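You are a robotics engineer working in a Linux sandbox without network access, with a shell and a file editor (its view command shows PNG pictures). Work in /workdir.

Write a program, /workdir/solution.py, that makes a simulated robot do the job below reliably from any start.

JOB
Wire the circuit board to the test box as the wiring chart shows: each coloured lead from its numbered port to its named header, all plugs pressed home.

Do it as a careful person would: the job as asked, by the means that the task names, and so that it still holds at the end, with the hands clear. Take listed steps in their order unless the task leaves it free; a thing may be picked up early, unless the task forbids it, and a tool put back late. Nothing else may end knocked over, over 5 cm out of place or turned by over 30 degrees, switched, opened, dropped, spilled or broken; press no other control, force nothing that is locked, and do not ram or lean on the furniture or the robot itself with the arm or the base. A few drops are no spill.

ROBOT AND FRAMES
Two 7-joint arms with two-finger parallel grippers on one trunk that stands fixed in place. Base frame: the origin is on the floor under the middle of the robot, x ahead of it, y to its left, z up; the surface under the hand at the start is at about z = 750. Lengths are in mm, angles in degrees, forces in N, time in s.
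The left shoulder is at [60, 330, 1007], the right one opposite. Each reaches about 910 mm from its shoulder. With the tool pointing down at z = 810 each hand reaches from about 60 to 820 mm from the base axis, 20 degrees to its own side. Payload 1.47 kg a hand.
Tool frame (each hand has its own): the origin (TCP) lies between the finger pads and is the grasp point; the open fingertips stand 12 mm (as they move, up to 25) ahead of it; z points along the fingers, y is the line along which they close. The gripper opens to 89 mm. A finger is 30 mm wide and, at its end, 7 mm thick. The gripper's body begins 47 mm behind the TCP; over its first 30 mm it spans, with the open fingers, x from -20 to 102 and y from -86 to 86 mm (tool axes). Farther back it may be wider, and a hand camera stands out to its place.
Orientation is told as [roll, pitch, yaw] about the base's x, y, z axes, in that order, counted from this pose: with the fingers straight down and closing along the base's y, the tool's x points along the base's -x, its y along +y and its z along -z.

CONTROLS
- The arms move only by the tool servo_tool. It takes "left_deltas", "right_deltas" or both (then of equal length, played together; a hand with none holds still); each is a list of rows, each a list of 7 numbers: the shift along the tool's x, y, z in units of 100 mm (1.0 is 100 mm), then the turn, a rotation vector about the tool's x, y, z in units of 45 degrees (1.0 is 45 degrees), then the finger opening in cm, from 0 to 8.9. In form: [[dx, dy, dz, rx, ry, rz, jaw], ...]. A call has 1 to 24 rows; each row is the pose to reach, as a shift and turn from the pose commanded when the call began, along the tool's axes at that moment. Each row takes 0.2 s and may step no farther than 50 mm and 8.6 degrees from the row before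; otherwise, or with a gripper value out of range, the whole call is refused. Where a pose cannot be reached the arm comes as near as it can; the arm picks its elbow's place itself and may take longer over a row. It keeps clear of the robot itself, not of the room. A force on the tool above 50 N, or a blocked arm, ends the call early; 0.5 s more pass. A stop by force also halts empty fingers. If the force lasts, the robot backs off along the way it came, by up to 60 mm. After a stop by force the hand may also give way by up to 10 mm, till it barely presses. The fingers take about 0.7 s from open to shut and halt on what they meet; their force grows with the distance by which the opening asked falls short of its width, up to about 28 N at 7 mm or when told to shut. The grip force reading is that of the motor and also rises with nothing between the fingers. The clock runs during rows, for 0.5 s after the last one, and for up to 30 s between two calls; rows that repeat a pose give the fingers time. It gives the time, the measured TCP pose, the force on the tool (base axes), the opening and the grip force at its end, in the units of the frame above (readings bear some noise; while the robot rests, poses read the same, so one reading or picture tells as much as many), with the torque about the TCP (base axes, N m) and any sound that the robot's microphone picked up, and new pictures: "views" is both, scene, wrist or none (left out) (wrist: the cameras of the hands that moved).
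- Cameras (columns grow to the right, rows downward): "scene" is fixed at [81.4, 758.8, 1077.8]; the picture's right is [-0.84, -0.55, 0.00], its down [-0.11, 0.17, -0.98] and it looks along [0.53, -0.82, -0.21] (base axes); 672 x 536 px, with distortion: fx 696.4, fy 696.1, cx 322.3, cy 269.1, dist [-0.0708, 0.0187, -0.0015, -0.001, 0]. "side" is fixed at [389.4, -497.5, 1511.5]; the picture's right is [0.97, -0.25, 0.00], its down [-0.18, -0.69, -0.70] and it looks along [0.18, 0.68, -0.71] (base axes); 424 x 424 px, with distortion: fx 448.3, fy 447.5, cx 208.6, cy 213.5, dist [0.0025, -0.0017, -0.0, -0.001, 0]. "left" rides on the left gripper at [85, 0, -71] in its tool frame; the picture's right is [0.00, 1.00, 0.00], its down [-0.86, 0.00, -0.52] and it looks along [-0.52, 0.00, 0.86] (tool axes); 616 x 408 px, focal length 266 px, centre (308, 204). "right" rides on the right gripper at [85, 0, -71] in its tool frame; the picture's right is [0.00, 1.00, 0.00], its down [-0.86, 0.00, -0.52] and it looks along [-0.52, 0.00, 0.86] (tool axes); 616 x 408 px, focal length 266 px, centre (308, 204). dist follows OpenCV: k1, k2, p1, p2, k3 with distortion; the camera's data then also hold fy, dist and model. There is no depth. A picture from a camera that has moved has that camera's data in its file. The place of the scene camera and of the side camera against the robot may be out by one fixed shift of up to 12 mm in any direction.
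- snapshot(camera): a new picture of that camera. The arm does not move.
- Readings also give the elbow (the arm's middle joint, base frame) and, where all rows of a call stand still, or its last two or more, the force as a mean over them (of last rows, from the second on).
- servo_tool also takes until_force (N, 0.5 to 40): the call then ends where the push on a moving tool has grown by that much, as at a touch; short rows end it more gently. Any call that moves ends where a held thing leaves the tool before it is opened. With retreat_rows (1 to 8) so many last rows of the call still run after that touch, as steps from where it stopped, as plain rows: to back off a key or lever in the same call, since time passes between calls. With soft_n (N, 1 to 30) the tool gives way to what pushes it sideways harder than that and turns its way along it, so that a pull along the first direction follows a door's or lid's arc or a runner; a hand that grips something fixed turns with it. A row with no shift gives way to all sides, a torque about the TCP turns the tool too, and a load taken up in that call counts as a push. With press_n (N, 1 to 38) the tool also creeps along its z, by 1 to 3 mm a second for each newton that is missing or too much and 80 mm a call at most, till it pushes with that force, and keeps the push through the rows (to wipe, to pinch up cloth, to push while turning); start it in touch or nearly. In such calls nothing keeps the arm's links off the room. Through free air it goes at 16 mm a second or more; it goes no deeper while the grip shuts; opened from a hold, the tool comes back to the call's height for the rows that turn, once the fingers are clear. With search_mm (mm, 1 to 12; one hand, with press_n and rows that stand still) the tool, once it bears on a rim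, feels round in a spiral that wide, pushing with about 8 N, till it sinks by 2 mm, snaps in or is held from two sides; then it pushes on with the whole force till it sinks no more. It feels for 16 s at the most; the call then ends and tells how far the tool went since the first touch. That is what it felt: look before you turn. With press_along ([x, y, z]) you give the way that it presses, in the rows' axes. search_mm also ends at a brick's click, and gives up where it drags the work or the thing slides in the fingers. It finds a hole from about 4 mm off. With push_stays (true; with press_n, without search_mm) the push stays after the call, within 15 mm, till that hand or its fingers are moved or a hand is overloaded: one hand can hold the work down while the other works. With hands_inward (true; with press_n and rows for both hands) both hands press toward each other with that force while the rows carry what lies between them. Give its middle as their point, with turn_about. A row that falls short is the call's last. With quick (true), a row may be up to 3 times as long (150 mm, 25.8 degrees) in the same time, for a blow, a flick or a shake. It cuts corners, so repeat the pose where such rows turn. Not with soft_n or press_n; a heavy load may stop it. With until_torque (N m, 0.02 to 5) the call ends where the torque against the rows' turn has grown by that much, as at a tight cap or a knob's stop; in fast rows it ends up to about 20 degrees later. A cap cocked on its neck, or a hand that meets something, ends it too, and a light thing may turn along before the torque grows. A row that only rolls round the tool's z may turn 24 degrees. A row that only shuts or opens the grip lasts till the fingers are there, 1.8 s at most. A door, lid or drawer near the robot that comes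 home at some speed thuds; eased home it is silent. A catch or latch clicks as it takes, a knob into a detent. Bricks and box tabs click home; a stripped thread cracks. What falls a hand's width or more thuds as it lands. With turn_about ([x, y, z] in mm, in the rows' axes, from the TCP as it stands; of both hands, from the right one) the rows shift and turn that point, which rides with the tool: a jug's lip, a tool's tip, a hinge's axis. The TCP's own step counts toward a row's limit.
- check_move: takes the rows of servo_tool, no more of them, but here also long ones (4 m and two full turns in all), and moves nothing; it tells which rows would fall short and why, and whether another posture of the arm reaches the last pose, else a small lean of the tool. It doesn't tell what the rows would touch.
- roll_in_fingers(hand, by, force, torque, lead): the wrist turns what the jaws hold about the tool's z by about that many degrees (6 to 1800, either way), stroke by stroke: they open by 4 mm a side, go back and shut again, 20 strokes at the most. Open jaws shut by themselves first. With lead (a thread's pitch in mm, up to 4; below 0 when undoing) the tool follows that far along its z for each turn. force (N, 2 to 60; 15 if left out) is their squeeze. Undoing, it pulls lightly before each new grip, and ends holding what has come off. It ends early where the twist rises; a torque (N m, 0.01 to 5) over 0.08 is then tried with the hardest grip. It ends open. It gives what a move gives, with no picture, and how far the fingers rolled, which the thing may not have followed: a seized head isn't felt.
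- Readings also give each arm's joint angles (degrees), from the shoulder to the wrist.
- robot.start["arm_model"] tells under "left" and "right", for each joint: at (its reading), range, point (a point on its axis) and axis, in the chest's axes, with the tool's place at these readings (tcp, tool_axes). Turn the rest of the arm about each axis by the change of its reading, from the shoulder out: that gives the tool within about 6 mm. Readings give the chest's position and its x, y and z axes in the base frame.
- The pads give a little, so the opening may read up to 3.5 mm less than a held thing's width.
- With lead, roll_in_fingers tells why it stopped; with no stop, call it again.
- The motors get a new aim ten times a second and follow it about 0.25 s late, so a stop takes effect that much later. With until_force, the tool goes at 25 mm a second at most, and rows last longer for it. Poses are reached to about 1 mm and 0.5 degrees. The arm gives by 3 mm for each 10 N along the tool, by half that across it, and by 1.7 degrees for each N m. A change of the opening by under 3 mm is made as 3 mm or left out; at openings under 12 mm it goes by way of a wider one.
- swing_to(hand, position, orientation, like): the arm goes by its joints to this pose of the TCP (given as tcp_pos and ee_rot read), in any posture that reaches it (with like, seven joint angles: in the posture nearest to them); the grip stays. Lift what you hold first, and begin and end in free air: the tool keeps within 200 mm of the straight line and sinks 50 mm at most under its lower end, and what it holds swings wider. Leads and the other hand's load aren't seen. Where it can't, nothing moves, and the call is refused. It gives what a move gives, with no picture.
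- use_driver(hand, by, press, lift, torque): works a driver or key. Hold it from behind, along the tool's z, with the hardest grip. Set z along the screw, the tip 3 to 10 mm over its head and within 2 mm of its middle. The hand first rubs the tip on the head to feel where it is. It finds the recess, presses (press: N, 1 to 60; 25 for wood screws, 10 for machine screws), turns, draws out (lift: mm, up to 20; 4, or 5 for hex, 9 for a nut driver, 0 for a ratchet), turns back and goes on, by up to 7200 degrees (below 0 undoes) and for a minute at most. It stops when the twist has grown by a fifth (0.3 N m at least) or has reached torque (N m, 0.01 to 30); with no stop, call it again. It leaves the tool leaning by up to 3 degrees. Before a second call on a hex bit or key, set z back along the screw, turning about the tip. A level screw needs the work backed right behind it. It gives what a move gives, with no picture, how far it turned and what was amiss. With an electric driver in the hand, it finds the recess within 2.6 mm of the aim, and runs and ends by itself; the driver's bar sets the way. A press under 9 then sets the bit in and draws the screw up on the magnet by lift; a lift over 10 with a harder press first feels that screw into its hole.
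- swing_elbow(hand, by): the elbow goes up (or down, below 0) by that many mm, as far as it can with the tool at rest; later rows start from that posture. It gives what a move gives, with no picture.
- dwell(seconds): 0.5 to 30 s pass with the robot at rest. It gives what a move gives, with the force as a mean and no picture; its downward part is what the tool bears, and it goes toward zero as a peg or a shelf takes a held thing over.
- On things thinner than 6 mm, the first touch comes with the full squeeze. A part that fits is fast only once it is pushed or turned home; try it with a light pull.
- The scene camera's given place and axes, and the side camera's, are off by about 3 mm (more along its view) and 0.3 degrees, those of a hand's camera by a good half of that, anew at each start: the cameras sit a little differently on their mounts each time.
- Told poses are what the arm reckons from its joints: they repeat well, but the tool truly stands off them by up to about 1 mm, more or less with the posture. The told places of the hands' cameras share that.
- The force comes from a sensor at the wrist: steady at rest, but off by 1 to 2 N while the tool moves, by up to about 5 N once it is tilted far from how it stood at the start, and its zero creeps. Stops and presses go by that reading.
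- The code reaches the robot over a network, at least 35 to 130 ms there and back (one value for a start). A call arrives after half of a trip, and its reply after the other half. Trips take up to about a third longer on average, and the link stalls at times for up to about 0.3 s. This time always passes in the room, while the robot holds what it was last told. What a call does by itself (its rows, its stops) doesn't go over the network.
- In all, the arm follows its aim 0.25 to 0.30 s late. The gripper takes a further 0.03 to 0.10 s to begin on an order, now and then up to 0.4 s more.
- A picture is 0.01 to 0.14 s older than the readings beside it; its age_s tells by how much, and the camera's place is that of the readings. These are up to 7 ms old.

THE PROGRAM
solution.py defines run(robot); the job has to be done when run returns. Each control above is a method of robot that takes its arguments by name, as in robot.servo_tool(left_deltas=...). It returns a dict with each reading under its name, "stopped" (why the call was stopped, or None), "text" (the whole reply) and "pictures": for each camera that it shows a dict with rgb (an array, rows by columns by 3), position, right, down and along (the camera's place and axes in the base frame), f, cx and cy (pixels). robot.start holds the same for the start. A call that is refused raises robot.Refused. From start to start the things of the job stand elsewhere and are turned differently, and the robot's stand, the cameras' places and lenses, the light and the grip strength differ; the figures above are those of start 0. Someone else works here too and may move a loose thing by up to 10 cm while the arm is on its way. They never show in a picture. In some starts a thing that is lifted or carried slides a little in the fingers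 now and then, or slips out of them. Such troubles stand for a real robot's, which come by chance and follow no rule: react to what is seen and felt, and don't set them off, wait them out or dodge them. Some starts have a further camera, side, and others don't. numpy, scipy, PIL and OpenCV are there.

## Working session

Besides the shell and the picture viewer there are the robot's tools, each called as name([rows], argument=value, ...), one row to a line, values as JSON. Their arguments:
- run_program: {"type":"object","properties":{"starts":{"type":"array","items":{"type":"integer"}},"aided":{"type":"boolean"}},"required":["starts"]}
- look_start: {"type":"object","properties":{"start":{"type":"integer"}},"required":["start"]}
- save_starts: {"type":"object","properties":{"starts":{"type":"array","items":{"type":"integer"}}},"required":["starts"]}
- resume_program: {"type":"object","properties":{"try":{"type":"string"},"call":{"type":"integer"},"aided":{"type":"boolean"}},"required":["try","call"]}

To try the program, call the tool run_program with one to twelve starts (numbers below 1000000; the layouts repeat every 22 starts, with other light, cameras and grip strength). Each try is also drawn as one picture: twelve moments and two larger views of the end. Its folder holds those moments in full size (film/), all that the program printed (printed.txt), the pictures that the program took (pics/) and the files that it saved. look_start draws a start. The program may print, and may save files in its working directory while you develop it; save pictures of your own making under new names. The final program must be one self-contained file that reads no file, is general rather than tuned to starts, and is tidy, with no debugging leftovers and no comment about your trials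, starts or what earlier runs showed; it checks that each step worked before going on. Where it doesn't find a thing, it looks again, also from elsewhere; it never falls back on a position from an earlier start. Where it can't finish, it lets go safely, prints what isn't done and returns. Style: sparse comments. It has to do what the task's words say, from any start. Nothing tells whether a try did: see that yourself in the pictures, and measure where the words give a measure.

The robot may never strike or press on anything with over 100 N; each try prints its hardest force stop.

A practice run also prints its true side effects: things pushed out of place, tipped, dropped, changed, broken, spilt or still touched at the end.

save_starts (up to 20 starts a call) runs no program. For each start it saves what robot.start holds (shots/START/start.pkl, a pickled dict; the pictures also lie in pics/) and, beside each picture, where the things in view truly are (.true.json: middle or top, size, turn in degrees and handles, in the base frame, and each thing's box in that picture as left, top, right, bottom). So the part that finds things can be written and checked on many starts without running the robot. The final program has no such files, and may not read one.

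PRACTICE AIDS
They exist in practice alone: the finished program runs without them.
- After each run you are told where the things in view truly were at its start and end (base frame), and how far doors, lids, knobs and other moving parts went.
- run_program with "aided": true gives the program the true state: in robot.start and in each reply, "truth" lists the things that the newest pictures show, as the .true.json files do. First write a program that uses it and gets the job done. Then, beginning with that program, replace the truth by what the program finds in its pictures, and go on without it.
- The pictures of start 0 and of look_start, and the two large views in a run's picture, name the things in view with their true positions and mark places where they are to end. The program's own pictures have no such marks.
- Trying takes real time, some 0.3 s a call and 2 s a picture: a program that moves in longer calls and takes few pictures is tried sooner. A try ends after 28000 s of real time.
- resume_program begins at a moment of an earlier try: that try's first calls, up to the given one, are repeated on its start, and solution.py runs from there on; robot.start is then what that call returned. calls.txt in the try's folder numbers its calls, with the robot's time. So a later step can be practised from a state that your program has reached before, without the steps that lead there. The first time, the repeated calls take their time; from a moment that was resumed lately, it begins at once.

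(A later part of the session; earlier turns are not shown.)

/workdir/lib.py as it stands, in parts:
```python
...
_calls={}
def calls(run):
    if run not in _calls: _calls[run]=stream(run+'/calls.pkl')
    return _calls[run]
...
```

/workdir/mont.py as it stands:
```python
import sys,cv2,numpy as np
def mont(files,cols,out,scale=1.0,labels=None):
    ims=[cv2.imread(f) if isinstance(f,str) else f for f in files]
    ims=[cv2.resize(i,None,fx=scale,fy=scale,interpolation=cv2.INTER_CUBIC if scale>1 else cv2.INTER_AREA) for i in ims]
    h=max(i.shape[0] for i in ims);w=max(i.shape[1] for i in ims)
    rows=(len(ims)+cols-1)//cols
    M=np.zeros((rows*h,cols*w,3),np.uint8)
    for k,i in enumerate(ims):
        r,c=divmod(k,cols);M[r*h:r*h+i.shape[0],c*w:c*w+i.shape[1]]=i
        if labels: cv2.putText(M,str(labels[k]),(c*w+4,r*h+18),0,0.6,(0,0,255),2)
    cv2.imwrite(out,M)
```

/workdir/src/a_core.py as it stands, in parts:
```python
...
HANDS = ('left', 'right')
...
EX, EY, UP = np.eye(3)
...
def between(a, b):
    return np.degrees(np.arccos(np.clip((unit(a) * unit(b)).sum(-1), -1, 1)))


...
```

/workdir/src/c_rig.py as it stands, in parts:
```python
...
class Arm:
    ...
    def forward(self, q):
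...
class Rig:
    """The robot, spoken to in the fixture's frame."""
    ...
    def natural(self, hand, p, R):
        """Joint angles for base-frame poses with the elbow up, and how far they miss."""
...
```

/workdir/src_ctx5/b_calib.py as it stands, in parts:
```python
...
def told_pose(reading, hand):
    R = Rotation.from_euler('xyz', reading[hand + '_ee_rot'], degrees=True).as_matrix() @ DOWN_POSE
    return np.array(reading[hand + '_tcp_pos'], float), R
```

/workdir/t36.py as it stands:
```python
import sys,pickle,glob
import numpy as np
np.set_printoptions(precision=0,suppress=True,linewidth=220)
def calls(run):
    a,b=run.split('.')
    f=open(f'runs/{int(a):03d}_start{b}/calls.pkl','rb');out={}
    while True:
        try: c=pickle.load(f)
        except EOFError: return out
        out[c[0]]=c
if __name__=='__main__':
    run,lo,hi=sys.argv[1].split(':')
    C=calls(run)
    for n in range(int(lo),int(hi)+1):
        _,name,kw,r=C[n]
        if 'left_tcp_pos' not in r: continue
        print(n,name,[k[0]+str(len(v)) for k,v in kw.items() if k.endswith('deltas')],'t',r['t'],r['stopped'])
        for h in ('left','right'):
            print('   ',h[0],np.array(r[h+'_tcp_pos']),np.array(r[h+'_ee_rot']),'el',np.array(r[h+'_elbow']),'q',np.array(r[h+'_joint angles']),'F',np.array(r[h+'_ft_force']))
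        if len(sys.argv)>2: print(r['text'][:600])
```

```bash
cd /workdir && export OMP_NUM_THREADS=1 && ls runs | cut -c1-3 | sort | uniq -c | tail -8; cat > t40.py <<'E'
from lib import *
for run in sorted(sum((glob.glob(f'runs/{int(a):03d}_*') for a in sys.argv[1:]),[])):
    if not os.path.exists(run+'/calls.pkl'): continue
    C=calls(run);out=[];last=-9
    prev={h:9e9 for h in HANDS}
    for n,_,kw,r in C:
        for h in HANDS:
            if h+'_elbow' in r:
                z=r[h+'_elbow'][2]
                if z<1040 and z<prev[h]-15:
                    tilt=between(told_pose(r,h)[1][:,2],-UP)
                    out.append(f"{n}{h[0]}:{prev[h]:.0f}>{z:.0f}(t{tilt:.0f},z{r[h+'_tcp_pos'][2]-750:.0f},n{len(kw.get(h+'_deltas',[]))})")
                prev[h]=z
    print(run[5:],*out, [(n,r['stopped'].split('blocked')[1][:22]) for n,_,_,r in C if r.get('stopped') and 'blocked' in r['stopped']])
    _calls.clear() if False else None
E
python t40.py 15 16 17
```

```text
      6 010
     12 011
      1 012
      1 013
      2 014
     12 015
      1 016
     12 017
015_start44 []
015_start45 []
015_start46 89l:1130>1026(t70,z210,n4) 186l:1192>938(t86,z178,n17) 187l:938>922(t93,z171,n2) 525r:1134>1030(t70,z196,n4) []
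015_start47 204r:1194>985(t60,z130,n11) 244r:1090>882(t86,z153,n7) []
015_start48 []
015_start49 97l:1199>1036(t60,z161,n13) 140l:1214>954(t90,z179,n20) 653l:1132>1026(t70,z195,n4) []
015_start50 143l:1137>1030(t71,z212,n4) 297r:1214>995(t55,z210,n17) 330r:1118>999(t71,z143,n14) 340r:1181>953(t75,z186,n18) []
015_start51 204r:1252>1006(t75,z195,n18) 213r:1251>1007(t81,z216,n17) 232r:1097>962(t86,z199,n6) 381l:1200>986(t28,z214,n10) 390l:1133>1005(t50,z150,n16) 401r:1044>937(t85,z153,n13) 486r:1145>994(t70,z195,n9) 569l:1187>984(t28,z212,n10) 596l:1092>1024(t20,z58,n9) 603l:1152>987(t28,z212,n10) 620l:1103>1023(t67,z144,n5) 631r:1193>986(t85,z161,n14) 700l:1190>1009(t40,z68,n11) 707l:1177>987(t28,z212,n10) 717r:1237>961(t80,z191,n19) 719r:963>948(t79,z156,n2) 897r:1078>977(t90,z200,n13) 1200r:1122>933(t90,z200,n13) 1239r:1053>1037(t53,z189,n1) 1247r:1026>994(t80,z188,n24) []
015_start52 []
015_start53 96r:1208>1016(t60,z132,n11) 143r:1183>990(t60,z161,n11) 183r:1176>1031(t45,z215,n16) 262r:1102>979(t33,z207,n8) []
015_start54 134l:1230>953(t90,z180,n21) []
015_start55 159r:1215>1010(t60,z133,n12) 275r:1178>998(t60,z131,n12) 312r:1166>964(t55,z212,n17) 378r:1169>1033(t37,z261,n24) 392r:1053>1029(t21,z208,n19) 394r:1056>979(t33,z208,n8) []
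016_start50 120r:1266>1030(t88,z147,n15) []
017_start56 46l:1127>1031(t71,z202,n4) 83l:1054>1025(t71,z206,n4) []
017_start57 551l:1241>981(t90,z224,n16) []
017_start58 75l:1288>990(t71,z143,n18) 92r:1211>1027(t84,z150,n12) 102r:1256>886(t60,z129,n16) []
017_start59 492l:1188>1012(t25,z159,n23) 507l:1070>989(t50,z105,n10) 509l:989>959(t58,z86,n4) []
017_start60 275l:1135>1022(t68,z199,n4) 786l:1182>883(t92,z156,n16) [(786, ' (forearm on something')]
017_start61 []
017_start62 678l:1129>999(t75,z177,n4) []
017_start63 []
017_start64 351l:1103>1034(t1,z224,n9) 447l:1159>901(t60,z130,n11) 464l:1007>992(t36,z163,n6) [(351, '; the commanded pose i')]
017_start65 []
017_start66 443l:1246>976(t86,z166,n12) 639r:1148>1038(t68,z215,n4) 642l:1262>1023(t41,z166,n24) 643l:1023>916(t82,z155,n16) 653l:1249>1014(t84,z152,n14) [(226, ' (arm near the other a')]
017_start67 []
```

```bash
cd /workdir && export OMP_NUM_THREADS=1 && for x in 17.58:101:103 17.64:446:448 17.66:641:644 17.59:506:509 15.47:243:245; do echo $x; python t36.py $x | cut -c1-170; done
```

```text
17.58:101:103
101 servo_tool ['l14'] t 399.3 None
    l [508.  77. 841.] [ -0. -10.  90.] el [ 204.  271. 1261.] q [ 16.  22.  18. 111. -18.  55. -45.] F [-0.  1.  1.]
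    r [ 600. -475. 1067.] [  -0.   -0. -180.] el [ 179. -442. 1256.] q [-59.  27.  61.  78. -23.  88.  -0.] F [ 0.  0. -0.]
102 servo_tool ['r16', 'l16'] t 404.5 None
    l [508.  77. 841.] [ -0. -10.  90.] el [ 204.  271. 1261.] q [ 16.  22.  18. 111. -18.  55. -45.] F [-0.  0.  0.]
    r [365.  49. 879.] [-60.   0. 100.] el [ 331. -351.  886.] q [ -16.  114.   90.  151. -170.  129.  176.] F [ 0.  0. -0.]
103 servo_tool ['l4'] t 406.7 None
    l [507.  75. 825.] [ -0. -12.  91.] el [ 213.  264. 1254.] q [ 18.  24.  17. 110. -20.  55. -42.] F [-0.  1.  1.]
    r [365.  49. 879.] [-60.   0. 100.] el [ 331. -351.  886.] q [ -16.  114.   90.  151. -170.  129.  175.] F [ 0.  0. -0.]
17.64:446:448
446 servo_tool ['l2', 'r2'] t 1378.2 None
    l [480. 134. 881.] [  60.    0. -160.] el [ 156.  567. 1159.] q [-80.  58.  86. 153.   9.   1.   3.] F [ 0.  0. -1.]
    r [530.  -2. 838.] [-0.  2. 90.] el [ 199. -205. 1239.] q [ 45.  29. -11. 100.   5.  52. 122.] F [-0.  0.  0.]
447 servo_tool ['l11', 'r11'] t 1382.8 None
    l [384.  22. 880.] [  60.   -0. -100.] el [313. 447. 901.] q [ -36.  111.   87.  162. -165.  121.  175.] F [ 0. -0. -1.]
    r [530.  -3. 838.] [-0.  2. 90.] el [ 198. -206. 1239.] q [ 45.  29. -11. 100.   5.  52. 122.] F [-0. -1.  1.]
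448 servo_tool ['r1'] t 1384.5 None
    l [384.  22. 880.] [  60.   -0. -100.] el [313. 447. 901.] q [ -36.  111.   87.  162. -165.  121.  175.] F [ 0. -0. -1.]
    r [544.   3. 831.] [-0.  1. 90.] el [ 208. -200. 1230.] q [ 44.  32. -11.  97.   6.  52. 121.] F [-0. -0.  0.]
17.66:641:644
641 servo_tool ['r18'] t 1978.8 None
    l [558. -70. 922.] [-25.  -1.  30.] el [ 186.  243. 1262.] q [  33.   21.    4.  106.   15.   31. -125.] F [-0. -0.  0.]
    r [ 610. -427. 1068.] [ -0.   0. 180.] el [ 215. -279. 1256.] q [ 34.  27. -61.  78.  24.  88. -24.] F [-0. -0.  0.]
642 servo_tool ['l24'] t 1985.2 None
    l [558. -65. 916.] [  3. -41. -74.] el [ 330.  454. 1023.] q [ -35.   88.   95.  110.  -92.   54. -175.] F [ 0. -0.  0.]
    r [ 611. -428. 1069.] [ -0.   0. 180.] el [ 215. -280. 1256.] q [ 34.  27. -61.  78.  24.  88. -25.] F [-0. -0.  0.]
643 servo_tool ['l16'] t 1990.7 None
    l [559. -54. 905.] [-82.  14.  13.] el [293. 491. 916.] q [ -45.  106.   80.  117.  -68.    9. -117.] F [ 2. -0.  1.]
    r [ 611. -428. 1069.] [ -0.   0. 180.] el [ 215. -280. 1256.] q [ 34.  27. -61.  78.  24.  88. -25.] F [-0.  0.  0.]
644 servo_tool ['r19', 'l19'] t 1995.1 None
    l [559. -54. 905.] [-82.  14.  13.] el [294. 491. 916.] q [ -45.  106.   80.  117.  -68.    9. -117.] F [ 2. -0.  0.]
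    r [ 591. -137.  926.] [ -67.   68. -139.] el [ 308. -319. 1171.] q [   6.   47.  -16.   84.   76.  110. -116.] F [-1.  1.  2.]
17.59:506:509
506 servo_tool ['l1'] t 1514.6 None
    l [ 558. -152.  839.] [   0.    5. -164.] el [ 171.   61. 1070.] q [ 78.  76. -78.  59.  68.  83.  37.] F [-1.  0. -1.]
    r [ 569. -567. 1068.] [   0.   -0. -180.] el [ 196. -366. 1269.] q [ -6.  19. -24.  78.   7.  85. -30.] F [ 0.  0. -1.]
507 servo_tool ['l10'] t 1525.8 None
    l [ 707. -185.  855.] [ -0.  50. 180.] el [195.  65. 989.] q [ 73.  93. -88.  50.  65.  43.  36.] F [-0.  0. -0.]
    r [ 569. -567. 1068.] [   0.   -0. -180.] el [ 196. -366. 1269.] q [ -6.  19. -24.  78.   7.  85. -30.] F [ 0.  0. -1.]
508 servo_tool ['r9', 'l9'] t 1528.2 None
    l [ 707. -185.  856.] [ -0.  50. 180.] el [195.  65. 989.] q [ 73.  93. -88.  50.  65.  43.  36.] F [-0.  0. -0.]
    r [ 677. -322.  910.] [-60.   0. 160.] el [ 254. -379. 1227.] q [-13.  32.  -5.  97.  70.  71. -35.] F [-2.  0. -1.]
509 servo_tool ['l4'] t 1530.5 None
    l [ 704. -185.  836.] [   0.   58. -180.] el [175.  60. 959.] q [ 77. 100. -90.  56.  64.  34.  41.] F [-0.  0. -0.]
    r [ 677. -322.  911.] [-60.   0. 160.] el [ 254. -379. 1227.] q [-13.  32.  -5.  97.  70.  71. -35.] F [-2.  0. -1.]
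15.47:243:245
243 servo_tool ['l16'] t 626.9 None
    l [ 568.  567. 1066.] [  0.  -0. 180.] el [ 201.  357. 1268.] q [  1.  20. -33.  78.  10.  85. -32.] F [ 0.  0. -0.]
    r [610. 202. 924.] [ -26.   28. -153.] el [ 343. -287. 1090.] q [ -2.  71.  75.  74. -62.  44.  32.] F [ 1. -0.  0.]
244 servo_tool ['r7'] t 633.0 None
    l [ 568.  567. 1067.] [   0.   -0. -180.] el [ 200.  357. 1268.] q [  1.  20. -33.  78.  10.  85. -32.] F [ 0. -0.  0.]
    r [565. 143. 903.] [ -82.   60. -170.] el [ 320. -405.  882.] q [-27. 116.  93.  99. -49.  26. -36.] F [0. 0. 1.]
245 servo_tool ['l17', 'r17'] t 637.1 None
    l [579. 232. 928.] [ 81.  60. 170.] el [ 270.  388. 1210.] q [ -15.   37.   -2.  101.   73.  100. -111.] F [-0.  4.  1.]
    r [565. 143. 903.] [ -82.   60. -170.] el [ 319. -405.  882.] q [-27. 116.  93.  99. -49.  26. -36.] F [0. 0. 1.]
```

```bash
cd /workdir && export OMP_NUM_THREADS=1 && cat > t41.py <<'E'
from lib import *
np.set_printoptions(precision=0)
class Rb: pass
rows=[]
for run in sorted(glob.glob('runs/017_*')+glob.glob('runs/015_*')):
    C=calls(run);rb=Rb();rb.start=C[0][3];rig=Rig(rb)
    for h in HANDS:
        L=[(n,r) for n,_,kw,r in C if h+'_elbow' in r and len(kw.get(h+'_deltas',[]))>5]
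        P=[told_pose(r,h) for n,r in L];p=np.array([x[0] for x in P]);R=np.array([x[1] for x in P])
        q,miss=rig.natural(h,p,R);el=rig.arms[h].forward(q)[2][:,3,2]
        for k,(n,r) in enumerate(L):
            rows.append((r[h+'_elbow'][2],el[k],between(R[k][:,2],-UP),*np.degrees(q[k]),int(run[-2:]),n))
rows=np.array(rows)
u=rows[np.argsort(rows[:,0])]
seen=set()
for x in u[:110]:
    key=(x[-2],round(x[1]/3))
    if key not in seen: print(x)
    seen.add(key)
for lo,hi in ((0,1100),(1100,1150),(1150,1200),(1200,1250),(1250,1400)):
    s=(rows[:,1]>lo)&(rows[:,1]<=hi);print(lo,hi,s.sum(),(rows[s,0]<1000).sum())
for lo,hi in ((0,30),(30,50),(50,70),(70,80),(80,120)):
    s=(rows[:,2]>lo)&(rows[:,2]<=hi);print('tilt',lo,hi,s.sum(),(rows[s,0]<1000).sum())
for lo,hi in ((-90,0),(0,15),(15,25),(25,40),(40,180)):
    s=(rows[:,8]>lo)&(rows[:,8]<=hi);print('j6',lo,hi,s.sum(),(rows[s,0]<1000).sum())
E
python t41.py
```

```text
[ 882. 1163.   86.   -3.   50.   38.   96.   86.   51. -113.   47.  245.]
[ 883. 1094.   92.    1.   66.   48.   78.   84.   43. -111.   60.  786.]
[ 886. 1295.   60.   84.    4.  -18.  142.  -99.   46. -129.   58.  102.]
[ 899. 1086.   94.    1.   68.   48.   77.   84.   45. -115.   60.  788.]
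[ 901. 1303.   60.   68.   -5.  -11.  152. -110.   43. -126.   64.  447.]
[ 916. 1226.   82.  -10.   34.   36.  116.  104.   51.  132.   66.  643.]
[ 933. 1109.   90.   12.   64.   55.   77.   89.   29.  -56.   51. 1201.]
[ 937. 1082.   85.   12.   70.   57.   75.   76.   24.  -42.   51.  402.]
[ 938. 1215.   86.  -21.   36.   26.  108.   76.   77. -109.   46.  186.]
[ 953. 1172.   90.  -18.   47.   24.   93.   66.   89. -135.   54.  134.]
[ 953. 1145.   75.  -10.   53.   28.   73.   61.   65. -117.   50.  340.]
[ 954. 1152.   90.  -23.   52.   25.   85.   65.   89. -131.   49.  140.]
[ 958. 1071.   58.   61.   69.  -32.   58.  -39.   26.   89.   59.  510.]
[ 961. 1106.   80.   18.   64.   48.   68.   69.   26. -122.   51.  717.]
[ 964. 1227.   55.    7.   33.   24.   91.   55.   45. -101.   55.  312.]
[976. 994.  86.  -1.  83.  24.  26.  53. 111. -65.  66. 443.]
[ 977. 1103.   90.   18.   65.   53.   74.   84.   31.  -51.   51.  897.]
[ 977. 1102.   90.   18.   65.   54.   73.   84.   31.  -51.   51.  898.]
[ 979. 1303.   33.   14.  -17.    2.  148.   35.   22.   -9.   53.  262.]
[ 979. 1305.   33.   28.  -11.    1.  143.   21.   15.   15.   55.  394.]
[ 981. 1184.   90.  -30.   44.   28.   91.   74.   80.  -88.   57.  551.]
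[ 984. 1201.   28.  -66.  -60.    1.  167.   30.   65.  -28.   51.  569.]
[ 985. 1215.   60.   -9.   36.   26.  101.   61.   51.  -32.   47.  204.]
[ 986. 1099.   85.   10.   65.   52.   76.   78.   30. -137.   51.  631.]
[ 987. 1202.   28.  -66.  -59.    1.  167.   30.   65.  -28.   51.  707.]
[ 989. 1081.   50.   55.   66.  -22.   53.  -31.   33.   74.   59.  508.]
[ 990. 1221.   71.  -22.   34.   16.  103.   49.   91. -120.   58.   76.]
[ 990. 1149.   60.  -10.   52.   21.   69.   48.   67.  -19.   53.  143.]
[ 990. 1080.   90.   27.   68.   45.   61.   74.   42.   83.   51. 1248.]
[ 992. 1294.   36.   15.  -25.    7.  166.  -35.    4.   60.   64.  464.]
[ 994. 1129.   70.   31.   58.   42.   69.   58.   22.  -78.   51.  486.]
[ 995. 1130.   70.   31.   58.   42.   70.   58.   21.  -78.   51.  487.]
[ 995. 1280.   55.  -17.   14.   17.  114.   57.   68. -121.   50.  297.]
[ 997. 1301.   26.   30.   -1.   -3.  132.  -15.   25.   40.   58.  114.]
[ 998. 1287.   60.    6.   10.   23.  133.  139.   25.  -67.   55.  275.]
[ 999. 1170.   71.  -17.   49.   45.   94.   79.   26.   39.   50.  331.]
[1004. 1274.   27.   -1.   16.   10.  104.   26.   47.   -6.   58.  116.]
[1005. 1195.   50.  -28.   41.   12.   79.   33.   92. -131.   51.  390.]
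[1007. 1144.   81.   19.   55.   45.   77.   78.   30.  -96.   51.  213.]
[1007. 1299.   21.   13.    1.    2.  125.    8.   35.   11.   64.  463.]
[1009. 1185.   40.  -23.   44.   18.   89.   37.   52. -109.   51.  700.]
[1010. 1139.   60.    6.   54.   21.   69.   47.   69.  -23.   55.  159.]
[1012. 1240.   25.   54.   28.   -9.   96.  -20.   38. -134.   59.  492.]
[1014. 1188.   84.  -20.   44.   34.  103.   84.   58.  -47.   66.  653.]
[1015. 1260.   58.  -23.   22.   19.  115.   57.   67. -130.   58.   82.]
[1016. 1220.   60.  -13.   34.   17.   99.   48.   77.  -41.   53.   96.]
[1023. 1265.   41.   15.   20.   23.  114.   48.   19.   99.   66.  642.]
[1023. 1228.   67.  -35.   32.   13.  103.   41.   95.   17.   51.  621.]
[1024. 1216.   20.   -7.   35.    7.   95.   17.   60. -126.   51.  596.]
[1027. 1169.   84.   -5.   49.   42.   99.   92.   43.  -39.   58.   92.]
[1029. 1276.   21.   35.   15.   -1.  107.   -3.   38.   38.   55.  392.]
[1031. 1205.   45.   20.   39.   18.   78.   38.   46.  -81.   53.  183.]
[1033. 1283.   37.   27.  -32.    0.  155.    6.   21. -163.   55.  378.]
[1034. 1176.    1.   17.   45.   -0.   50.   -1.   84.   17.   64.  352.]
[1036. 1197.   60.   -5.   42.   39.   94.   65.   22.  -20.   49.   97.]
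[1036. 1135.   29.   10.   55.   10.   61.   23.   59.  -86.   50.  309.]
[1040. 1231.   56.  -16.   32.   24.   99.   58.   49.  -53.   57.  992.]
0 1100 22 13
1100 1150 340 12
1150 1200 1009 8
1200 1250 2328 10
1250 1400 7492 8
tilt 0 30 8051 5
tilt 30 50 2046 5
tilt 50 70 837 8
tilt 70 80 101 8
tilt 80 120 156 25
j6 -90 0 5 0
j6 0 15 448 1
j6 15 25 1138 10
j6 25 40 2192 13
j6 40 180 7408 27
```

```bash
cd /workdir && export OMP_NUM_THREADS=1 && grep -l Traceback runs/017_*/log.txt; cat t22.py; python lg.py 17.65 -r700:790 -a -w170 | grep -E 'port 6|firm|STEP|proud'; python t22.py 17.65:774:port_6 17.65:774:port_5 17.65:774:PANEL
```

```text
from lib import *
out=[]
for a in sys.argv[1:]:
    r,n,s=a.split(':');run=rn(r);d=item(run,'scene',int(n));S=[x for x in SOCKETS if x.name==s.replace('_',' ')][0]
    V=[mkview(run,v) for v in d['views']];P=seated_plug(S)
    V=sorted(V,key=lambda v:-abs(between(v.pos-P.pos,UP)))[:5]
    for v in V:
        im,f=crop(v,P.pos-UP*4,24,6,.8);out.append(draw_plug(im,f,P,eye=v.pos))
mont(out,5,'v/a.png')
704 seated? port 6 [0.2 1.5 0.4] 11.65 0.8
704 proud {'port 2': [1.7, 1.6], 'USB': [1.1, 0.7], 'SERIAL': [2.5, 1.9], 'PANEL': [1.1, 1.0], 'port 6': [3.6, 3.3]}
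704 STEP 22 6.0 r FIRM port6 tilt33 []
709 firm [0.7 -0.4 1.9] [0.5 1.5 -0.5] 8.9 False
710 firm [1.8 -0.6 3.1] [1.2 -0.3 5.7] 6.0 False
711 firm [1.8 -2.7 2.7] [0.1 0.3 2.1] 6.7 False
712 firm [4.4 -3. 3.] [-0.3 -1.1 14.6] 6.0 False
713 firm [4. -3.3 2.3] [0.9 -0.3 16.3] 6.5 False
714 firm [4.4 -3.5 1.3] [-0.3 -0.7 18.4] 6.5 False
715 firm [4.5 -3.5 1.3] [-0.2 -0.5 19.1] 6.5 False
716 firm [4.5 -3.4 1.3] [-0.4 -0.2 19.] 6.5 False
729 seated? port 6 [1.8 0.5 0.9] 4.34 0.78
729 proud {'port 2': [1.6, 1.7], 'USB': [0.7, 1.2], 'SERIAL': [1.9, 2.2], 'PANEL': [1.0, 1.3], 'port 6': [3.3]}
729 STEP 23 17.0 r FIRM port6 tilt33 []
734 firm [0.8 -0.5 2.5] [0.1 -0.3 0.6] 8.4 False
735 firm [0.1 -0.6 1.7] [0.5 -0.3 3.6] 8.4 False
736 firm [1. -1.3 0.4] [0.4 -0.3 9.2] 8.4 False
737 firm [1.5 -1.2 -0.1] [-2.1 -1.4 16.6] 8.9 False
738 firm [1.2 -1.1 -0.3] [-2.2 -1. 18.7] 8.9 False
748 seated? port 6 [1. 0.2 0.7] 5.79 0.78
748 proud {'port 2': [1.7, 1.4], 'USB': [1.2, 0.7], 'SERIAL': [2.2, 1.7], 'PANEL': [1.3, 0.9], 'port 6': [2.4]}
748 STEP 24 2.1 r FIRM SERIAL tilt0 []
753 firm [-0. 0.2 0.6] [-0.1 -0.2 0.6] 7.9 False
754 firm [-0.1 0.4 0.4] [-0.7 -0.7 6.3] 8.4 False
755 firm [-0.4 0.9 -0.1] [-3.1 -1.3 12.1] 8.4 False
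756 firm [-1.5 1.6 -0.8] [-3.5 -1.8 18.] 8.4 False
757 firm [-2. 1.8 -0.8] [-1.4 -0.4 19.7] 8.4 False
770 seated? port 6 [1.2 -0.5 1.5] 4.76 0.75
770 proud {'port 2': [1.4, 1.2], 'USB': [0.7, 1.0], 'port 6': [2.4, 3.4]}
770 STEP 25 None []
774 seated? port 6 [1. -0.2 1.] 4.76 0.79
774 proud {'port 2': [1.2, 1.2], 'USB': [1.0, 1.1], 'PANEL': [1.0, 1.0], 'port 6': [3.4, 2.5]}
774 STEP 26 None []
```

View /workdir/v/a.png

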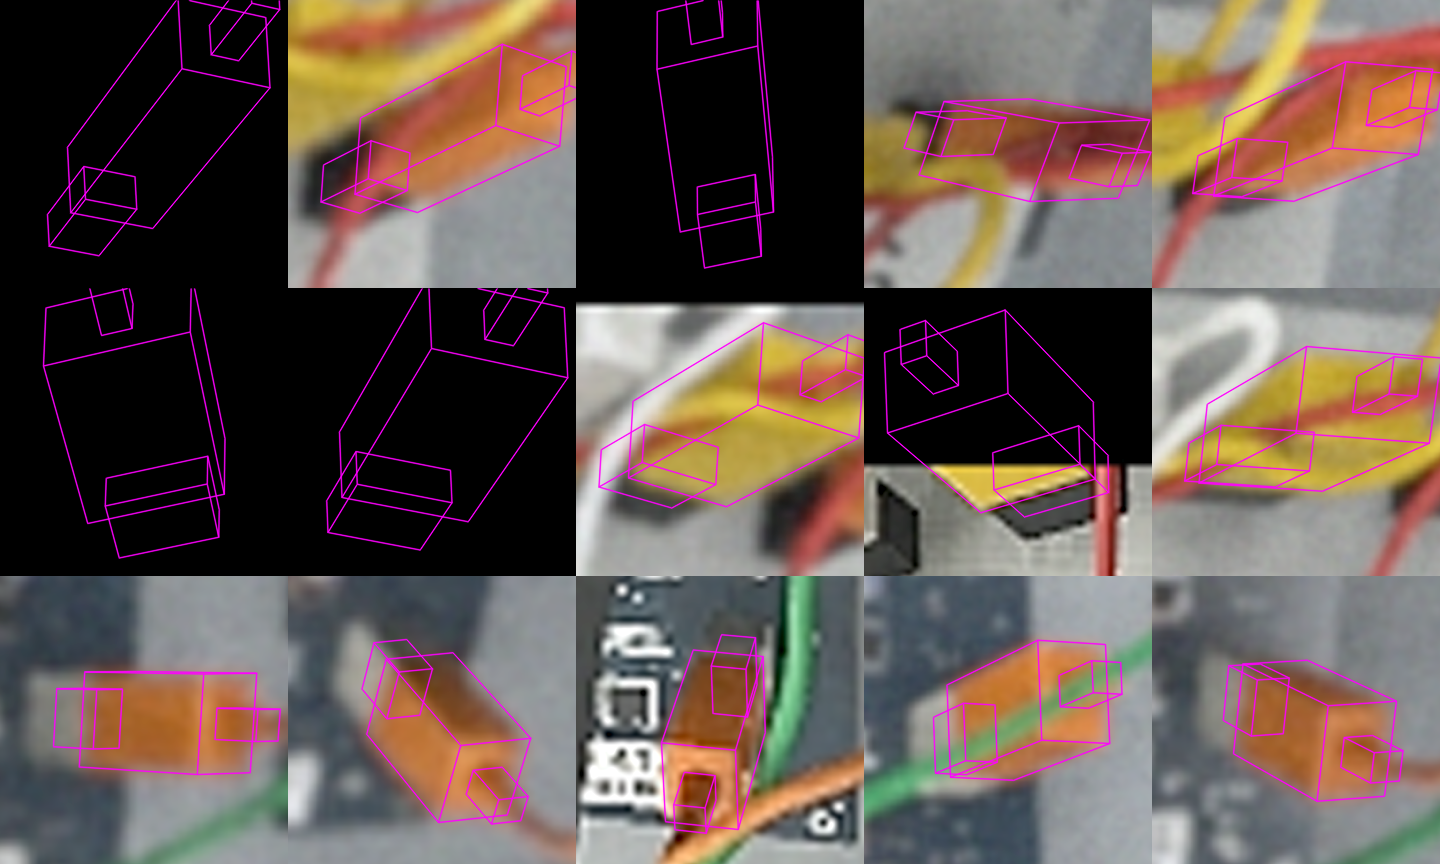

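```bash
cd /workdir && cp -r src src_ctx7 && cat ed.py && sed -n 326,384p src/f_plan.py && sed -n 286,297p src/g_act.py && sed -n 1,24p src/a_core.py && sed -n 60,180p src/a_core.py
```

```text
R='/workdir/src/c_rig.py';G='/workdir/src/g_act.py';F='/workdir/src/f_plan.py';S='/workdir/src/e_scene.py';A='/workdir/src/a_core.py';D='/workdir/src/d_colour.py';B='/workdir/src/b_calib.py'
def sub(f,a,b):
    s=open(f).read()
    assert s.count(a)==1,(f,a,s.count(a))
    open(f,'w').write(s.replace(a,b))
def btw(f,a,b,new):
    s=open(f).read();assert s.count(a)==1,(a,s.count(a));i=s.index(a);j=s.index(b,i) if b else len(s)
    open(f,'w').write(s[:i]+new+s[j:])

    def afterwards(self, plug):
        """The cost of seating this plug once it lies in the open."""
        if self.is_tied(plug):
            hand = HANDS[int(LANES[plug.colour, 1] < 0)]
            return min(self.readiness(OTHER[hand], plug) + 2.5, self.readiness(hand, plug) + 6, 14)
        return min(*(self.readiness(hand, plug) + 2.5 for hand in HANDS), 14)

    def grasps(self, plug):
        """Per direction and kind, the grip that takes the plug best where it lies; with openings, rolls and costs."""
        terrain = self.scene.terrain(plug.pos, plug)
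        cords, colours = self.scene.cords_near(plug.pos, 60)
        found = []
        for axis, roll in level_rolls(plug):
            grips, direction = grip_table(plug.colour, axis)
            p, R = chain((plug.pos, plug.axes @ turn(UP, roll)), grips.pose)
            width = grips.width[0]
            ends = carried(np.array([[x, y * width, TIP] for x in (-PAD, 0, PAD) for y in (-0.75, 0.75)]), (p, R))
            ok = (between(R[:, :, 2], -UP) < 56) & (terrain.room(ends, (0,))[:, 0] > 0.9)
            if not ok.any():
                continue
            grips, direction, pose = grips[ok], direction[ok], (p[ok], R[ok])
            openings = round(2 * np.abs(turn(UP, roll)[:, axis]) @ body_half(plug.colour)) + np.array([5, 8, 13])
            costs = np.array([finger_cost(terrain, pose, width, opening) + tight
                              + tangle_cost(cords, colours != plug.colour, plug, pose, width, opening)
                              for opening, tight in zip(openings, (1.2, 0.3, 0))])
            cost = costs.min(0) + (between(pose[1][:, :, 2], -UP) / 35) ** 2 + ramp((105 - grips.area) / 60) ** 2 * 2.5
            cost += (1 + abs(roll) / 30) * (roll != 0)
            kinds = slip_cost(grips.area) + ramp(6 - grips.front), spare_cost(grips.rear), spare_cost(grips.front + 2)
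            chosen = np.unique(np.concatenate([least_of_each(cost + kind, direction) for kind in kinds]))
            found += [(grips[k], openings[costs[:, k].argmin()], roll, cost[k]) for k in chosen]
        if not found:
            return None
        grips = Grips(plug.colour, [row[0].pos for row in found], [row[0].axes for row in found]).both_ways()
        openings, rolls, cost = np.repeat([row[1:] for row in found], 2, 0).T
        p, R = chain((plug.pos, plug.axes @ spin(UP * np.radians(rolls)[:, None])), grips.pose)
        cords = self.scene.cords_near(plug.pos, 220)[0]
        for opening in np.unique(openings):
            ok = openings == opening
            cost[ok] += hand_cost(terrain, cords, (p[ok], R[ok]), opening)
        ok = np.isfinite(cost)
        return (grips[ok], (p[ok], R[ok]), openings[ok], rolls[ok], cost[ok]) if ok.any() else None

    def ways(self, hand, plug, grips, hang):
        """Per way of going on from these grips, its costs."""
        unspread = 3.0 * (self.wants_spreading(plug) and SIDE[hand] * LANES[plug.colour, 1] < 0)
        return {'direct': np.array([seat.cost for seat in self.seats(hand, plug, grips, hang)]) + unspread,
                'pass': self.readiness(OTHER[hand], plug) + 1.2 + spare_cost(grips.rear)
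                + 1.5 * (grips.axes[:, 2, 0] < -0.3) + (grips.width == THICK),
                'pass twice': self.readiness(hand, plug) + 4.5 + spare_cost(grips.front + 2),
                'shift': np.full(len(grips), 6 + self.afterwards(plug))}

    def reach_cost(self, hand, p, R):
        return np.maximum(*(self.rig.reach_cost(hand, p - R[:, :, 2] * back, R) for back in (0, 70)))

    def picks(self, plug):
        """Ways to pick this plug, each with the cost of getting it seated."""
        found = self.grasps(plug)
        if not found:
        with contextlib.suppress(Setback):
            if pose:
                p, R = pose
                dangles = grip.width[0] < THICK
                outward = unit((p - self.planner.anchor(self.load.plug)) * [1, 1, 0])
                self.transport((p + UP * 25 + dangles * (outward + UP) * 35, R), forces=GENTLY)
                self.carry((p + dangles * UP * 10, R), forces=(4.0,))
        p, R = self.rig.pose(hand)
        if p[2] > 90:
            self.rig.move(hand, (np.array([max(p[0], -60), p[1], 80]), R), until_force=4.0)
        self.let_go(hand, self.rig.opening(hand) + 14)

"""Wire the board to the test box: find each loose plug, pick it, hand it over if it lies flat, press it home."""
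import contextlib
import copy
import functools
import itertools
import math
from dataclasses import dataclass

import cv2
import numpy as np
from scipy import ndimage
from scipy.sparse import csgraph, csr_matrix
from scipy.spatial import cKDTree
from scipy.spatial.transform import Rotation

cv2.setNumThreads(1)

HANDS = ('left', 'right')
OTHER = {'left': 'right', 'right': 'left'}
SIDE = {'left': 1, 'right': -1}
EX, EY, UP = np.eye(3)
DOWN_POSE = np.diag([-1.0, 1.0, -1.0])
CAM_POS = np.array([85.0, 0.0, -71.0])
CAM_AXES = np.array([[0, -0.8562, -0.5167], [1, 0, 0], [0, -0.5167, 0.8562]])
PORTS = [Socket(f'port {c + 1}', c, np.array([164.0, 105 - 42 * c, 56]), EY, True) for c in range(6)]
PINS = [Socket(name, c, np.array([*HEADERS[name][:2], 26.6]), np.eye(3)[HEADERS[name][2]], False)
        for c, (_, name) in enumerate(CHART)]
SOCKETS = PORTS + PINS


def fixture_parts():
    parts = [('plate', [-100, -185, 0, 200, 185, 8]), ('board', [-75, -95, 14, 75, 95, 15.6]),
             ('box', [111.5, -134, 8, 190.5, 134, 45.5]), ('sink', [-26, -35, 15.6, 20, 11, 33]),
             ('label', [-71, -70, 15.6, -56, -35, 15.7])]
    parts += [('port' if s.is_port else 'header', s.box()) for s in SOCKETS]
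    for x, y in itertools.product((-48, -12, 28, 64, 104, 140), (155, -155)):
        half = 13.8 if x < 0 else 9.8
        parts.append(('holder', [x - 7.8, y - half, 8, x + 7.8, y + half, 21]))
    parts += [('can', [-26.3, 25.7, 15.6, -1.7, 32.3, 27]), ('can', [-12.3, -59.3, 15.6, 21.3, -52.7, 27])]
    return [kind for kind, _ in parts], np.array([box for _, box in parts], float).reshape(-1, 2, 3)


PART_KINDS, PART_BOXES = fixture_parts()
CORNERS = np.array(list(itertools.product((0, 1), repeat=3)))


def unit(v):
    v = np.asarray(v, float)
    return v / (np.linalg.norm(v, axis=-1, keepdims=True) + 1e-12)


def norm(v):
    return np.linalg.norm(v, axis=-1)


def spin(rotvec):
    return Rotation.from_rotvec(rotvec).as_matrix()


def turn(axis, degrees):
    return spin(unit(axis) * math.radians(degrees))


def rotvec(R):
    return Rotation.from_matrix(R).as_rotvec()


def between(a, b):
    return np.degrees(np.arccos(np.clip((unit(a) * unit(b)).sum(-1), -1, 1)))


def swing(a, b):
    """The least rotation that takes direction a to direction b."""
    return spin(unit(np.cross(a, b)) * np.radians(between(a, b))[..., None])


def frame(y, z):
    z = unit(z)
    x = unit(np.cross(y, z))
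    return np.stack(np.broadcast_arrays(x, np.cross(z, x), z), -1)


def skew(v):
    return np.cross(np.eye(3), np.asarray(v, float)[..., None, :])


def chain(a, b):
    """Pose b, given in the frame of pose a, in the frame that a is given in."""
    return a[0] + (a[1] @ b[0][..., None])[..., 0], a[1] @ b[1]


def inverse(pose):
    back = np.swapaxes(pose[1], -1, -2)
    return -(back @ pose[0][..., None])[..., 0], back


def carried(points, pose):
    return points @ np.swapaxes(pose[1], -1, -2) + pose[0][..., None, :]


def shifted(pose, offset):
    return pose[0] + pose[1] @ np.asarray(offset, float), pose[1]


def ramp(value):
    return np.clip(value, 0, 1)


def corners(box):
    return np.take_along_axis(np.asarray(box, float), CORNERS, 0)


def tool_pose(yaw, pitch=0.0):
    return turn(UP, yaw) @ turn(EY, pitch) @ DOWN_POSE


def fingertip(opening):
    return math.sqrt(55 ** 2 - (opening / 2 - 8.935) ** 2) - 30.04


def gripper_boxes(opening):
    """Pads, backings, knuckles and links of both fingers, then body, cable box, camera, bracket and wrist."""
    tip, w = fingertip(opening), opening / 2
    finger = [(15, w, w + 7, tip - 38, tip), (8, w + 7, w + 13, tip - 45, tip - 10),
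              (12, w + 1, w + 22, tip - 58, tip - 38), (12, 12, max(58, w + 42), -62, tip - 58)]
    boxes = [[-x, min(s * y0, s * y1), z0, x, max(s * y0, s * y1), z1]
             for x, y0, y1, z0, z1 in finger for s in (1, -1)]
    boxes += [[-30, -50, -150, 30, 50, -47], [-55, -17, -125, -30, 17, -80], [70, -16, -100, 106, 16, -60],
              [30, -8, -125, 75, 8, -85], [-45, -45, -260, 45, 45, -150]]
    return np.array(boxes, float).reshape(-1, 2, 3)


def box_distance(points, boxes):
    """Signed distance from each point to each box (last axis)."""
    gap = np.abs(points[..., None, :] - boxes.mean(1)) - (boxes[:, 1] - boxes[:, 0]) / 2
    return norm(np.maximum(gap, 0)) + np.minimum(gap.max(-1), 0)


def sample(image, uv):
    shape = uv.shape[:-1]
    flat = uv.reshape(-1, 2).astype(np.float32)
    count = len(flat)
    flat = np.concatenate([flat, np.zeros((1024 - count % 1024, 2), np.float32)]).reshape(-1, 1024, 2)
    out = cv2.remap(image, flat, None, cv2.INTER_LINEAR, borderMode=cv2.BORDER_REPLICATE)
    return out.reshape(-1, *image.shape[2:])[:count].reshape(*shape, *image.shape[2:])
```

```bash
cd /workdir && cat src/b_calib.py; cat build.py xr.py x5.py x4.py
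```

```text
class View:
    """A hand camera's picture; pos and axes are in the fixture's frame once it is registered."""

    def __init__(self, picture, hand, reading):
        self.hand = hand
        self.rgb = np.asarray(picture['rgb'])
        self.f = float(picture['f'])
        self.centre = np.array([picture['cx'], picture['cy']]) - 0.5
        self.told_pos = np.array(picture['position'], float)
        self.told_axes = spin(rotvec(np.stack([picture[k] for k in ('right', 'down', 'along')], 1)))
        self.pos, self.axes = self.told_pos, self.told_axes
        self.reading = {k: v for k, v in reading.items() if k.startswith(HANDS)}
        self.grippers, self.limbs = {}, []
        self.labels, self.evidence = None, {}

    @property
    def tool(self):
        return self.grippers[self.hand][:2]

    def project(self, points):
        local = (points - self.pos) @ self.axes
        return local[..., :2] / np.maximum(local[..., 2:], 1.0) * self.f + self.centre

    def depth_of(self, points):
        return (points - self.pos) @ self.axes[:, 2]

    def robot_mask(self):
        mask = np.zeros(self.rgb.shape[:2], np.uint8)
        solids = [corners(box + [[-1.5], [1.5]]) @ R.T + p
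                  for hand, (p, R, opening) in self.grippers.items()
                  for box in gripper_boxes(opening)[:9 if hand == self.hand else None]]
        for solid in solids + self.limbs:
            depth = self.depth_of(solid) - 12
            i, j = np.nonzero((depth[:, None] > 0) & (depth < 0))
            cuts = solid[i] + (solid[j] - solid[i]) * (depth[i] / (depth[i] - depth[j]))[:, None]
            ahead = np.concatenate([solid[depth > 0], cuts])
            if len(ahead) > 2:
                cv2.fillConvexPoly(mask, cv2.convexHull(self.project(ahead).round().astype(np.int32)), 1)
        return mask


def edge_samples():
    """Points on the edges of the fixture's dark and bright parts, each with its two faces' normals."""
    rows = []
    for kind, box in zip(PART_KINDS, PART_BOXES):
        if kind not in ('board', 'port', 'holder', 'header'):
            continue
        middle, half = box.mean(0), (box[1] - box[0]) / 2
        for axis, s1, s2 in itertools.product(range(3), (1, -1), (1, -1)):
            along, n1, n2 = np.roll(np.eye(3), -axis, 0) * [[1], [s1], [s2]]
            if kind == 'header' and (n1 + n2)[2] <= 0:
                continue
            count = max(2, int(half[axis] / (4 if kind == 'board' else 2)))
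            for t in np.linspace(-1, 1, count + 2)[1:-1]:
                rows.append([middle + half * (along * t + n1 + n2), along, n1, n2,
                             [1 if kind == 'header' else -1] * 3])
    return np.array(rows).transpose(1, 0, 2)


FIXTURE_EDGES = edge_samples()


def outline(view, points, along, n1, n2):
    """Which edge points lie on their part's outline, their pixels, and the outward normals there."""
    to_camera = view.pos - points
    seen = ((to_camera * n1).sum(-1) > 0) != ((to_camera * n2).sum(-1) > 0)
    uv = view.project(points)
    normal = unit((view.project(points + along * 0.2) - uv)[..., ::-1] * [1, -1])
    normal *= np.sign(((view.project(points + (n1 + n2) * 0.2) - uv) * normal).sum(-1, keepdims=True))
    return seen & (view.depth_of(points) > 20), uv, normal


def pixel_gradient(view, points, normal):
    """How far a pixel moves along the normal when its point moves (per mm, in the fixture's axes)."""
    local = (points - view.pos) @ view.axes
    slope = -(normal * local[..., :2]).sum(-1, keepdims=True) / local[..., 2:]
    return (np.concatenate([normal, slope], -1) * view.f / local[..., 2:]) @ view.axes.T


def fixture_guesses(views):
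    """Match the dark board and the white box from above; gives likely (x, y, yaw) in the base frame."""
    cell = 4.0
    xs, ys = np.arange(0, 1050, cell), np.arange(-800, 800, cell)
    layers = []
    for z in (15.0, 45.0):
        grid = np.stack(np.broadcast_arrays(xs[:, None], ys, TABLE_Z + z), -1)
        total, weight = np.zeros((2, *grid.shape[:2]), np.float32)
        for view in views:
            grey = cv2.GaussianBlur(view.rgb.min(2).astype(np.float32), (0, 0), 1)
            free = np.pad(1.0 - view.robot_mask()[1:-1, 1:-1], 1).astype(np.float32)
            uv = view.project(grid)
            ok = sample(free, uv) * (view.depth_of(grid) > 50)
            total += ok * np.clip(sample(grey, uv) / np.median(grey[free > 0]) - 1, -0.5, 0.3)
            weight += ok
        layers.append(total / np.maximum(weight, 1))
    reach = np.arange(-54, 55) * cell
    guesses = []
    for yaw in np.radians(np.arange(-90, 91, 3)):
        x = reach[:, None] * math.cos(yaw) + reach * math.sin(yaw)
        y = reach * math.cos(yaw) - reach[:, None] * math.sin(yaw)
        score = 1
        for layer, box, sign in zip(layers, PART_BOXES[1:3], (-1, 1)):
            inset = np.minimum.reduce([x - box[0, 0], box[1, 0] - x, y - box[0, 1], box[1, 1] - y])
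            inner, ring = (inset > 0) & (inset < 20), (inset <= 0) & (inset > -16)
            kernel = sign * (inner / inner.sum() - ring / ring.sum())
            score = score * np.maximum(cv2.filter2D(layer, -1, kernel.astype(np.float32)), 0)
        i, j = np.unravel_index(score.argmax(), score.shape)
        guesses.append((-score[i, j], xs[i], ys[j], yaw))
    return [guess[1:] for guess in sorted(guesses)[:10]]


def calibrate(views):
    """The calibration that fits these pictures best, or None where they don't show the fixture."""
    for view in views:
        Calibration().place(view)
    best, best_share = None, 0.55
    for guess in fixture_guesses(views):
        trial = Calibration()
        trial.state[12:] = guess[0], guess[1], TABLE_Z, guess[2]
        shares = sorted(trial.register(view, (8, 6, 4, 3, 2, 1.5)) for view in views)
        share = np.mean(shares[-2:])
        if share > best_share:
            best, best_share = trial, share
    return best


class Calibration:
    """Kalman filter over the fixture's place and both hand cameras' mounts, fed by the fixture's edges."""
    ARM_NOISE = np.array([0.5] * 3 + [0.002] * 3) ** 2

    def __init__(self):
        self.state = np.zeros(16)
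        self.cov = np.diag(np.array(([2, 2, 3] + [0.004] * 3) * 2 + [8, 8, 0.3, 0.04]) ** 2)

    def axes(self):
        return spin(UP * self.state[15])

    def to_fixture(self, p, R=np.eye(3)):
        F = self.axes()
        return (p - self.state[12:15]) @ F, F.T @ R

    def to_base(self, p, R=np.eye(3)):
        F = self.axes()
        return p @ F.T + self.state[12:15], F @ R

    def mount(self, hand):
        return self.state[6 * HANDS.index(hand):][:6]

    def place(self, view):
        mount = self.mount(view.hand)
        view.pos, view.axes = self.to_fixture(view.told_pos + view.told_axes @ mount[:3],
                                              view.told_axes @ spin(mount[3:]))
        for hand in HANDS:
            view.grippers[hand] = (*self.to_fixture(*told_pose(view.reading, hand)),
                                   view.reading[hand + '_gripper_width'])
        p, R, _ = view.grippers[OTHER[view.hand]]
        elbow = self.to_fixture(np.array(view.reading[OTHER[view.hand] + '_elbow']))[0]
        cube = (CORNERS - 0.5) * 110
        view.limbs = [np.concatenate([cube + p - R[:, 2] * 250, cube + elbow])]

    def register(self, view, ranges=(3, 2, 1.5)):
        """Set the view's pose from the edges that it shows; gives the share of edges that fit."""
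        self.place(view)
        pos, axes = view.pos, view.axes
        A = np.zeros((6, 16))
        first = 6 * HANDS.index(view.hand)
        A[:3, first:first + 3] = A[3:, first + 3:first + 6] = axes
        A[:3, 12:15] = -self.axes().T
        A[:, 15] = -np.r_[np.cross(UP, pos), UP]
        prior = A @ self.cov @ A.T + np.diag(self.ARM_NOISE)
        stiff = np.linalg.inv(prior)
        rgb = view.rgb.astype(np.float32)
        grey = rgb.mean(2)
        bad = ((rgb.max(2) - rgb.min(2) > 70) | (view.robot_mask() > 0)).astype(np.uint8)
        bad[[0, -1]] = bad[:, [0, -1]] = 1
        bad = cv2.dilate(bad, np.ones((5, 5), np.uint8))
        delta, share, info = np.zeros(6), 0.0, stiff
        for reach in ranges:
            seen, uv, normal = outline(view, *FIXTURE_EDGES[:4])
            seen &= sample(bad, uv) == 0
            if seen.sum() < 12:
                self.place(view)
                return 0.0
            points, sign, uv, normal = FIXTURE_EDGES[0][seen], FIXTURE_EDGES[4][seen, :1], uv[seen], normal[seen]
            steps = np.arange(-reach - 0.75, reach + 0.76, 0.25)
            profile = sample(grey, uv[:, None] + normal[:, None] * steps[:, None]) * sign
            slope = profile[:, :-6] - profile[:, 6:]
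            peak = slope.argmax(1)
            ok = (slope.max(1) > 15) & (peak > 0) & (peak < slope.shape[1] - 1)
            gradient = pixel_gradient(view, points, normal)[ok]
            J = -np.concatenate([gradient, np.cross(points[ok] - view.pos, gradient)], 1)
            miss = steps[peak[ok] + 3] + J @ delta
            for _ in range(4):
                weight = 1 / (1 + ((miss - J @ delta) / (reach / 3.5)) ** 2) / 0.9 ** 2
                info = J.T @ (J * weight[:, None]) + stiff
                delta = np.linalg.solve(info, J.T @ (weight * miss))
            view.pos, view.axes = pos + delta[:3], spin(delta[3:]) @ axes
            share = (np.abs(miss - J @ delta) < 0.7).sum() / seen.sum()
        if share < 0.3:
            self.place(view)
            return share
        p, R, opening = view.grippers[view.hand]
        view.grippers[view.hand] = (*chain((view.pos, view.axes), chain(inverse((pos, axes)), (p, R))), opening)
        gain = self.cov @ A.T @ stiff
        self.state += gain @ delta
        self.cov -= gain @ (prior - np.linalg.inv(info)) @ gain.T
        return share


def told_pose(reading, hand):
    R = Rotation.from_euler('xyz', reading[hand + '_ee_rot'], degrees=True).as_matrix() @ DOWN_POSE
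    return np.array(reading[hand + '_tcp_pos'], float), R
import glob,sys,re
def source(extra=(),final=False):
    s='\n\n'.join(open(f).read().rstrip('\n')+'\n' for f in sorted(glob.glob('/workdir/src/*.py'))+list(extra))
    if final: return ''.join(l for l in s.splitlines(True) if not l.rstrip().endswith('# dev'))
    return s+'\n\n'+open('/workdir/spy.py').read()
if __name__=='__main__':
    a=sys.argv[1:]
    open('/workdir/solution.py','w').write(source([x for x in a if x!='final'],'final' in a))
def resumed(robot, run_dir, call):
    import pickle
    def stream(f):
        with open(f, 'rb') as o:
            while True:
                try: yield pickle.load(o)
                except EOFError: return
    first = next(stream(run_dir + '/calls.pkl'))[3]
    robot.start = {**first, **robot.start}
    d = [k[2] for k in stream(run_dir + '/keep.pkl') if k[0] == 'scene' and k[1] <= call][-1]
    job = Job(robot); job.rig.calibration.state = d['state'].copy()
    job.seated = [s for s in SOCKETS for p in d['plugs'] if p['socket'] == s.name]; job.pressed = set(job.seated)
    return job
def truths(job):
    T = job.robot.snapshot(camera='left').get('truth', [])
    for s in job.seated:
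        P = [job.rig.calibration.to_fixture(np.array(t['centre'], float))[0] - seated_plug(s).pos for t in T if t['name'] == COLOURS[s.colour] + ' plug']
        if P: log('   TRUE', s.name, min(P, key=norm), job.proud.get(s))
def run(robot):
    global MAX_STEPS
    if robot.start['t'] < 500:
        job = resumed(robot, '/workdir/runs/015_start50', 104)
        job.survey(SURVEYS[0]); truths(job)
        for k, s in enumerate(list(job.seated)):
            plug = next(p for p in job.scene.plugs if p.socket is s)
            step = job.planner.firming(plug); log('STEP', k, describe(step))
            if step: job.perform(step)
            job.survey(SURVEYS[(k + 1) % 2]); truths(job)
        for k in range(3):
            step = job.next_step(); log('STEP', k, describe(step)); job.perform(step); job.survey(SURVEYS[k % 2]); truths(job)
    else:
        job = resumed(robot, '/workdir/runs/015_start47', 272)
        job.survey(SURVEYS[0]); job.survey(SURVEYS[1])
MAX_STEPS=42
```

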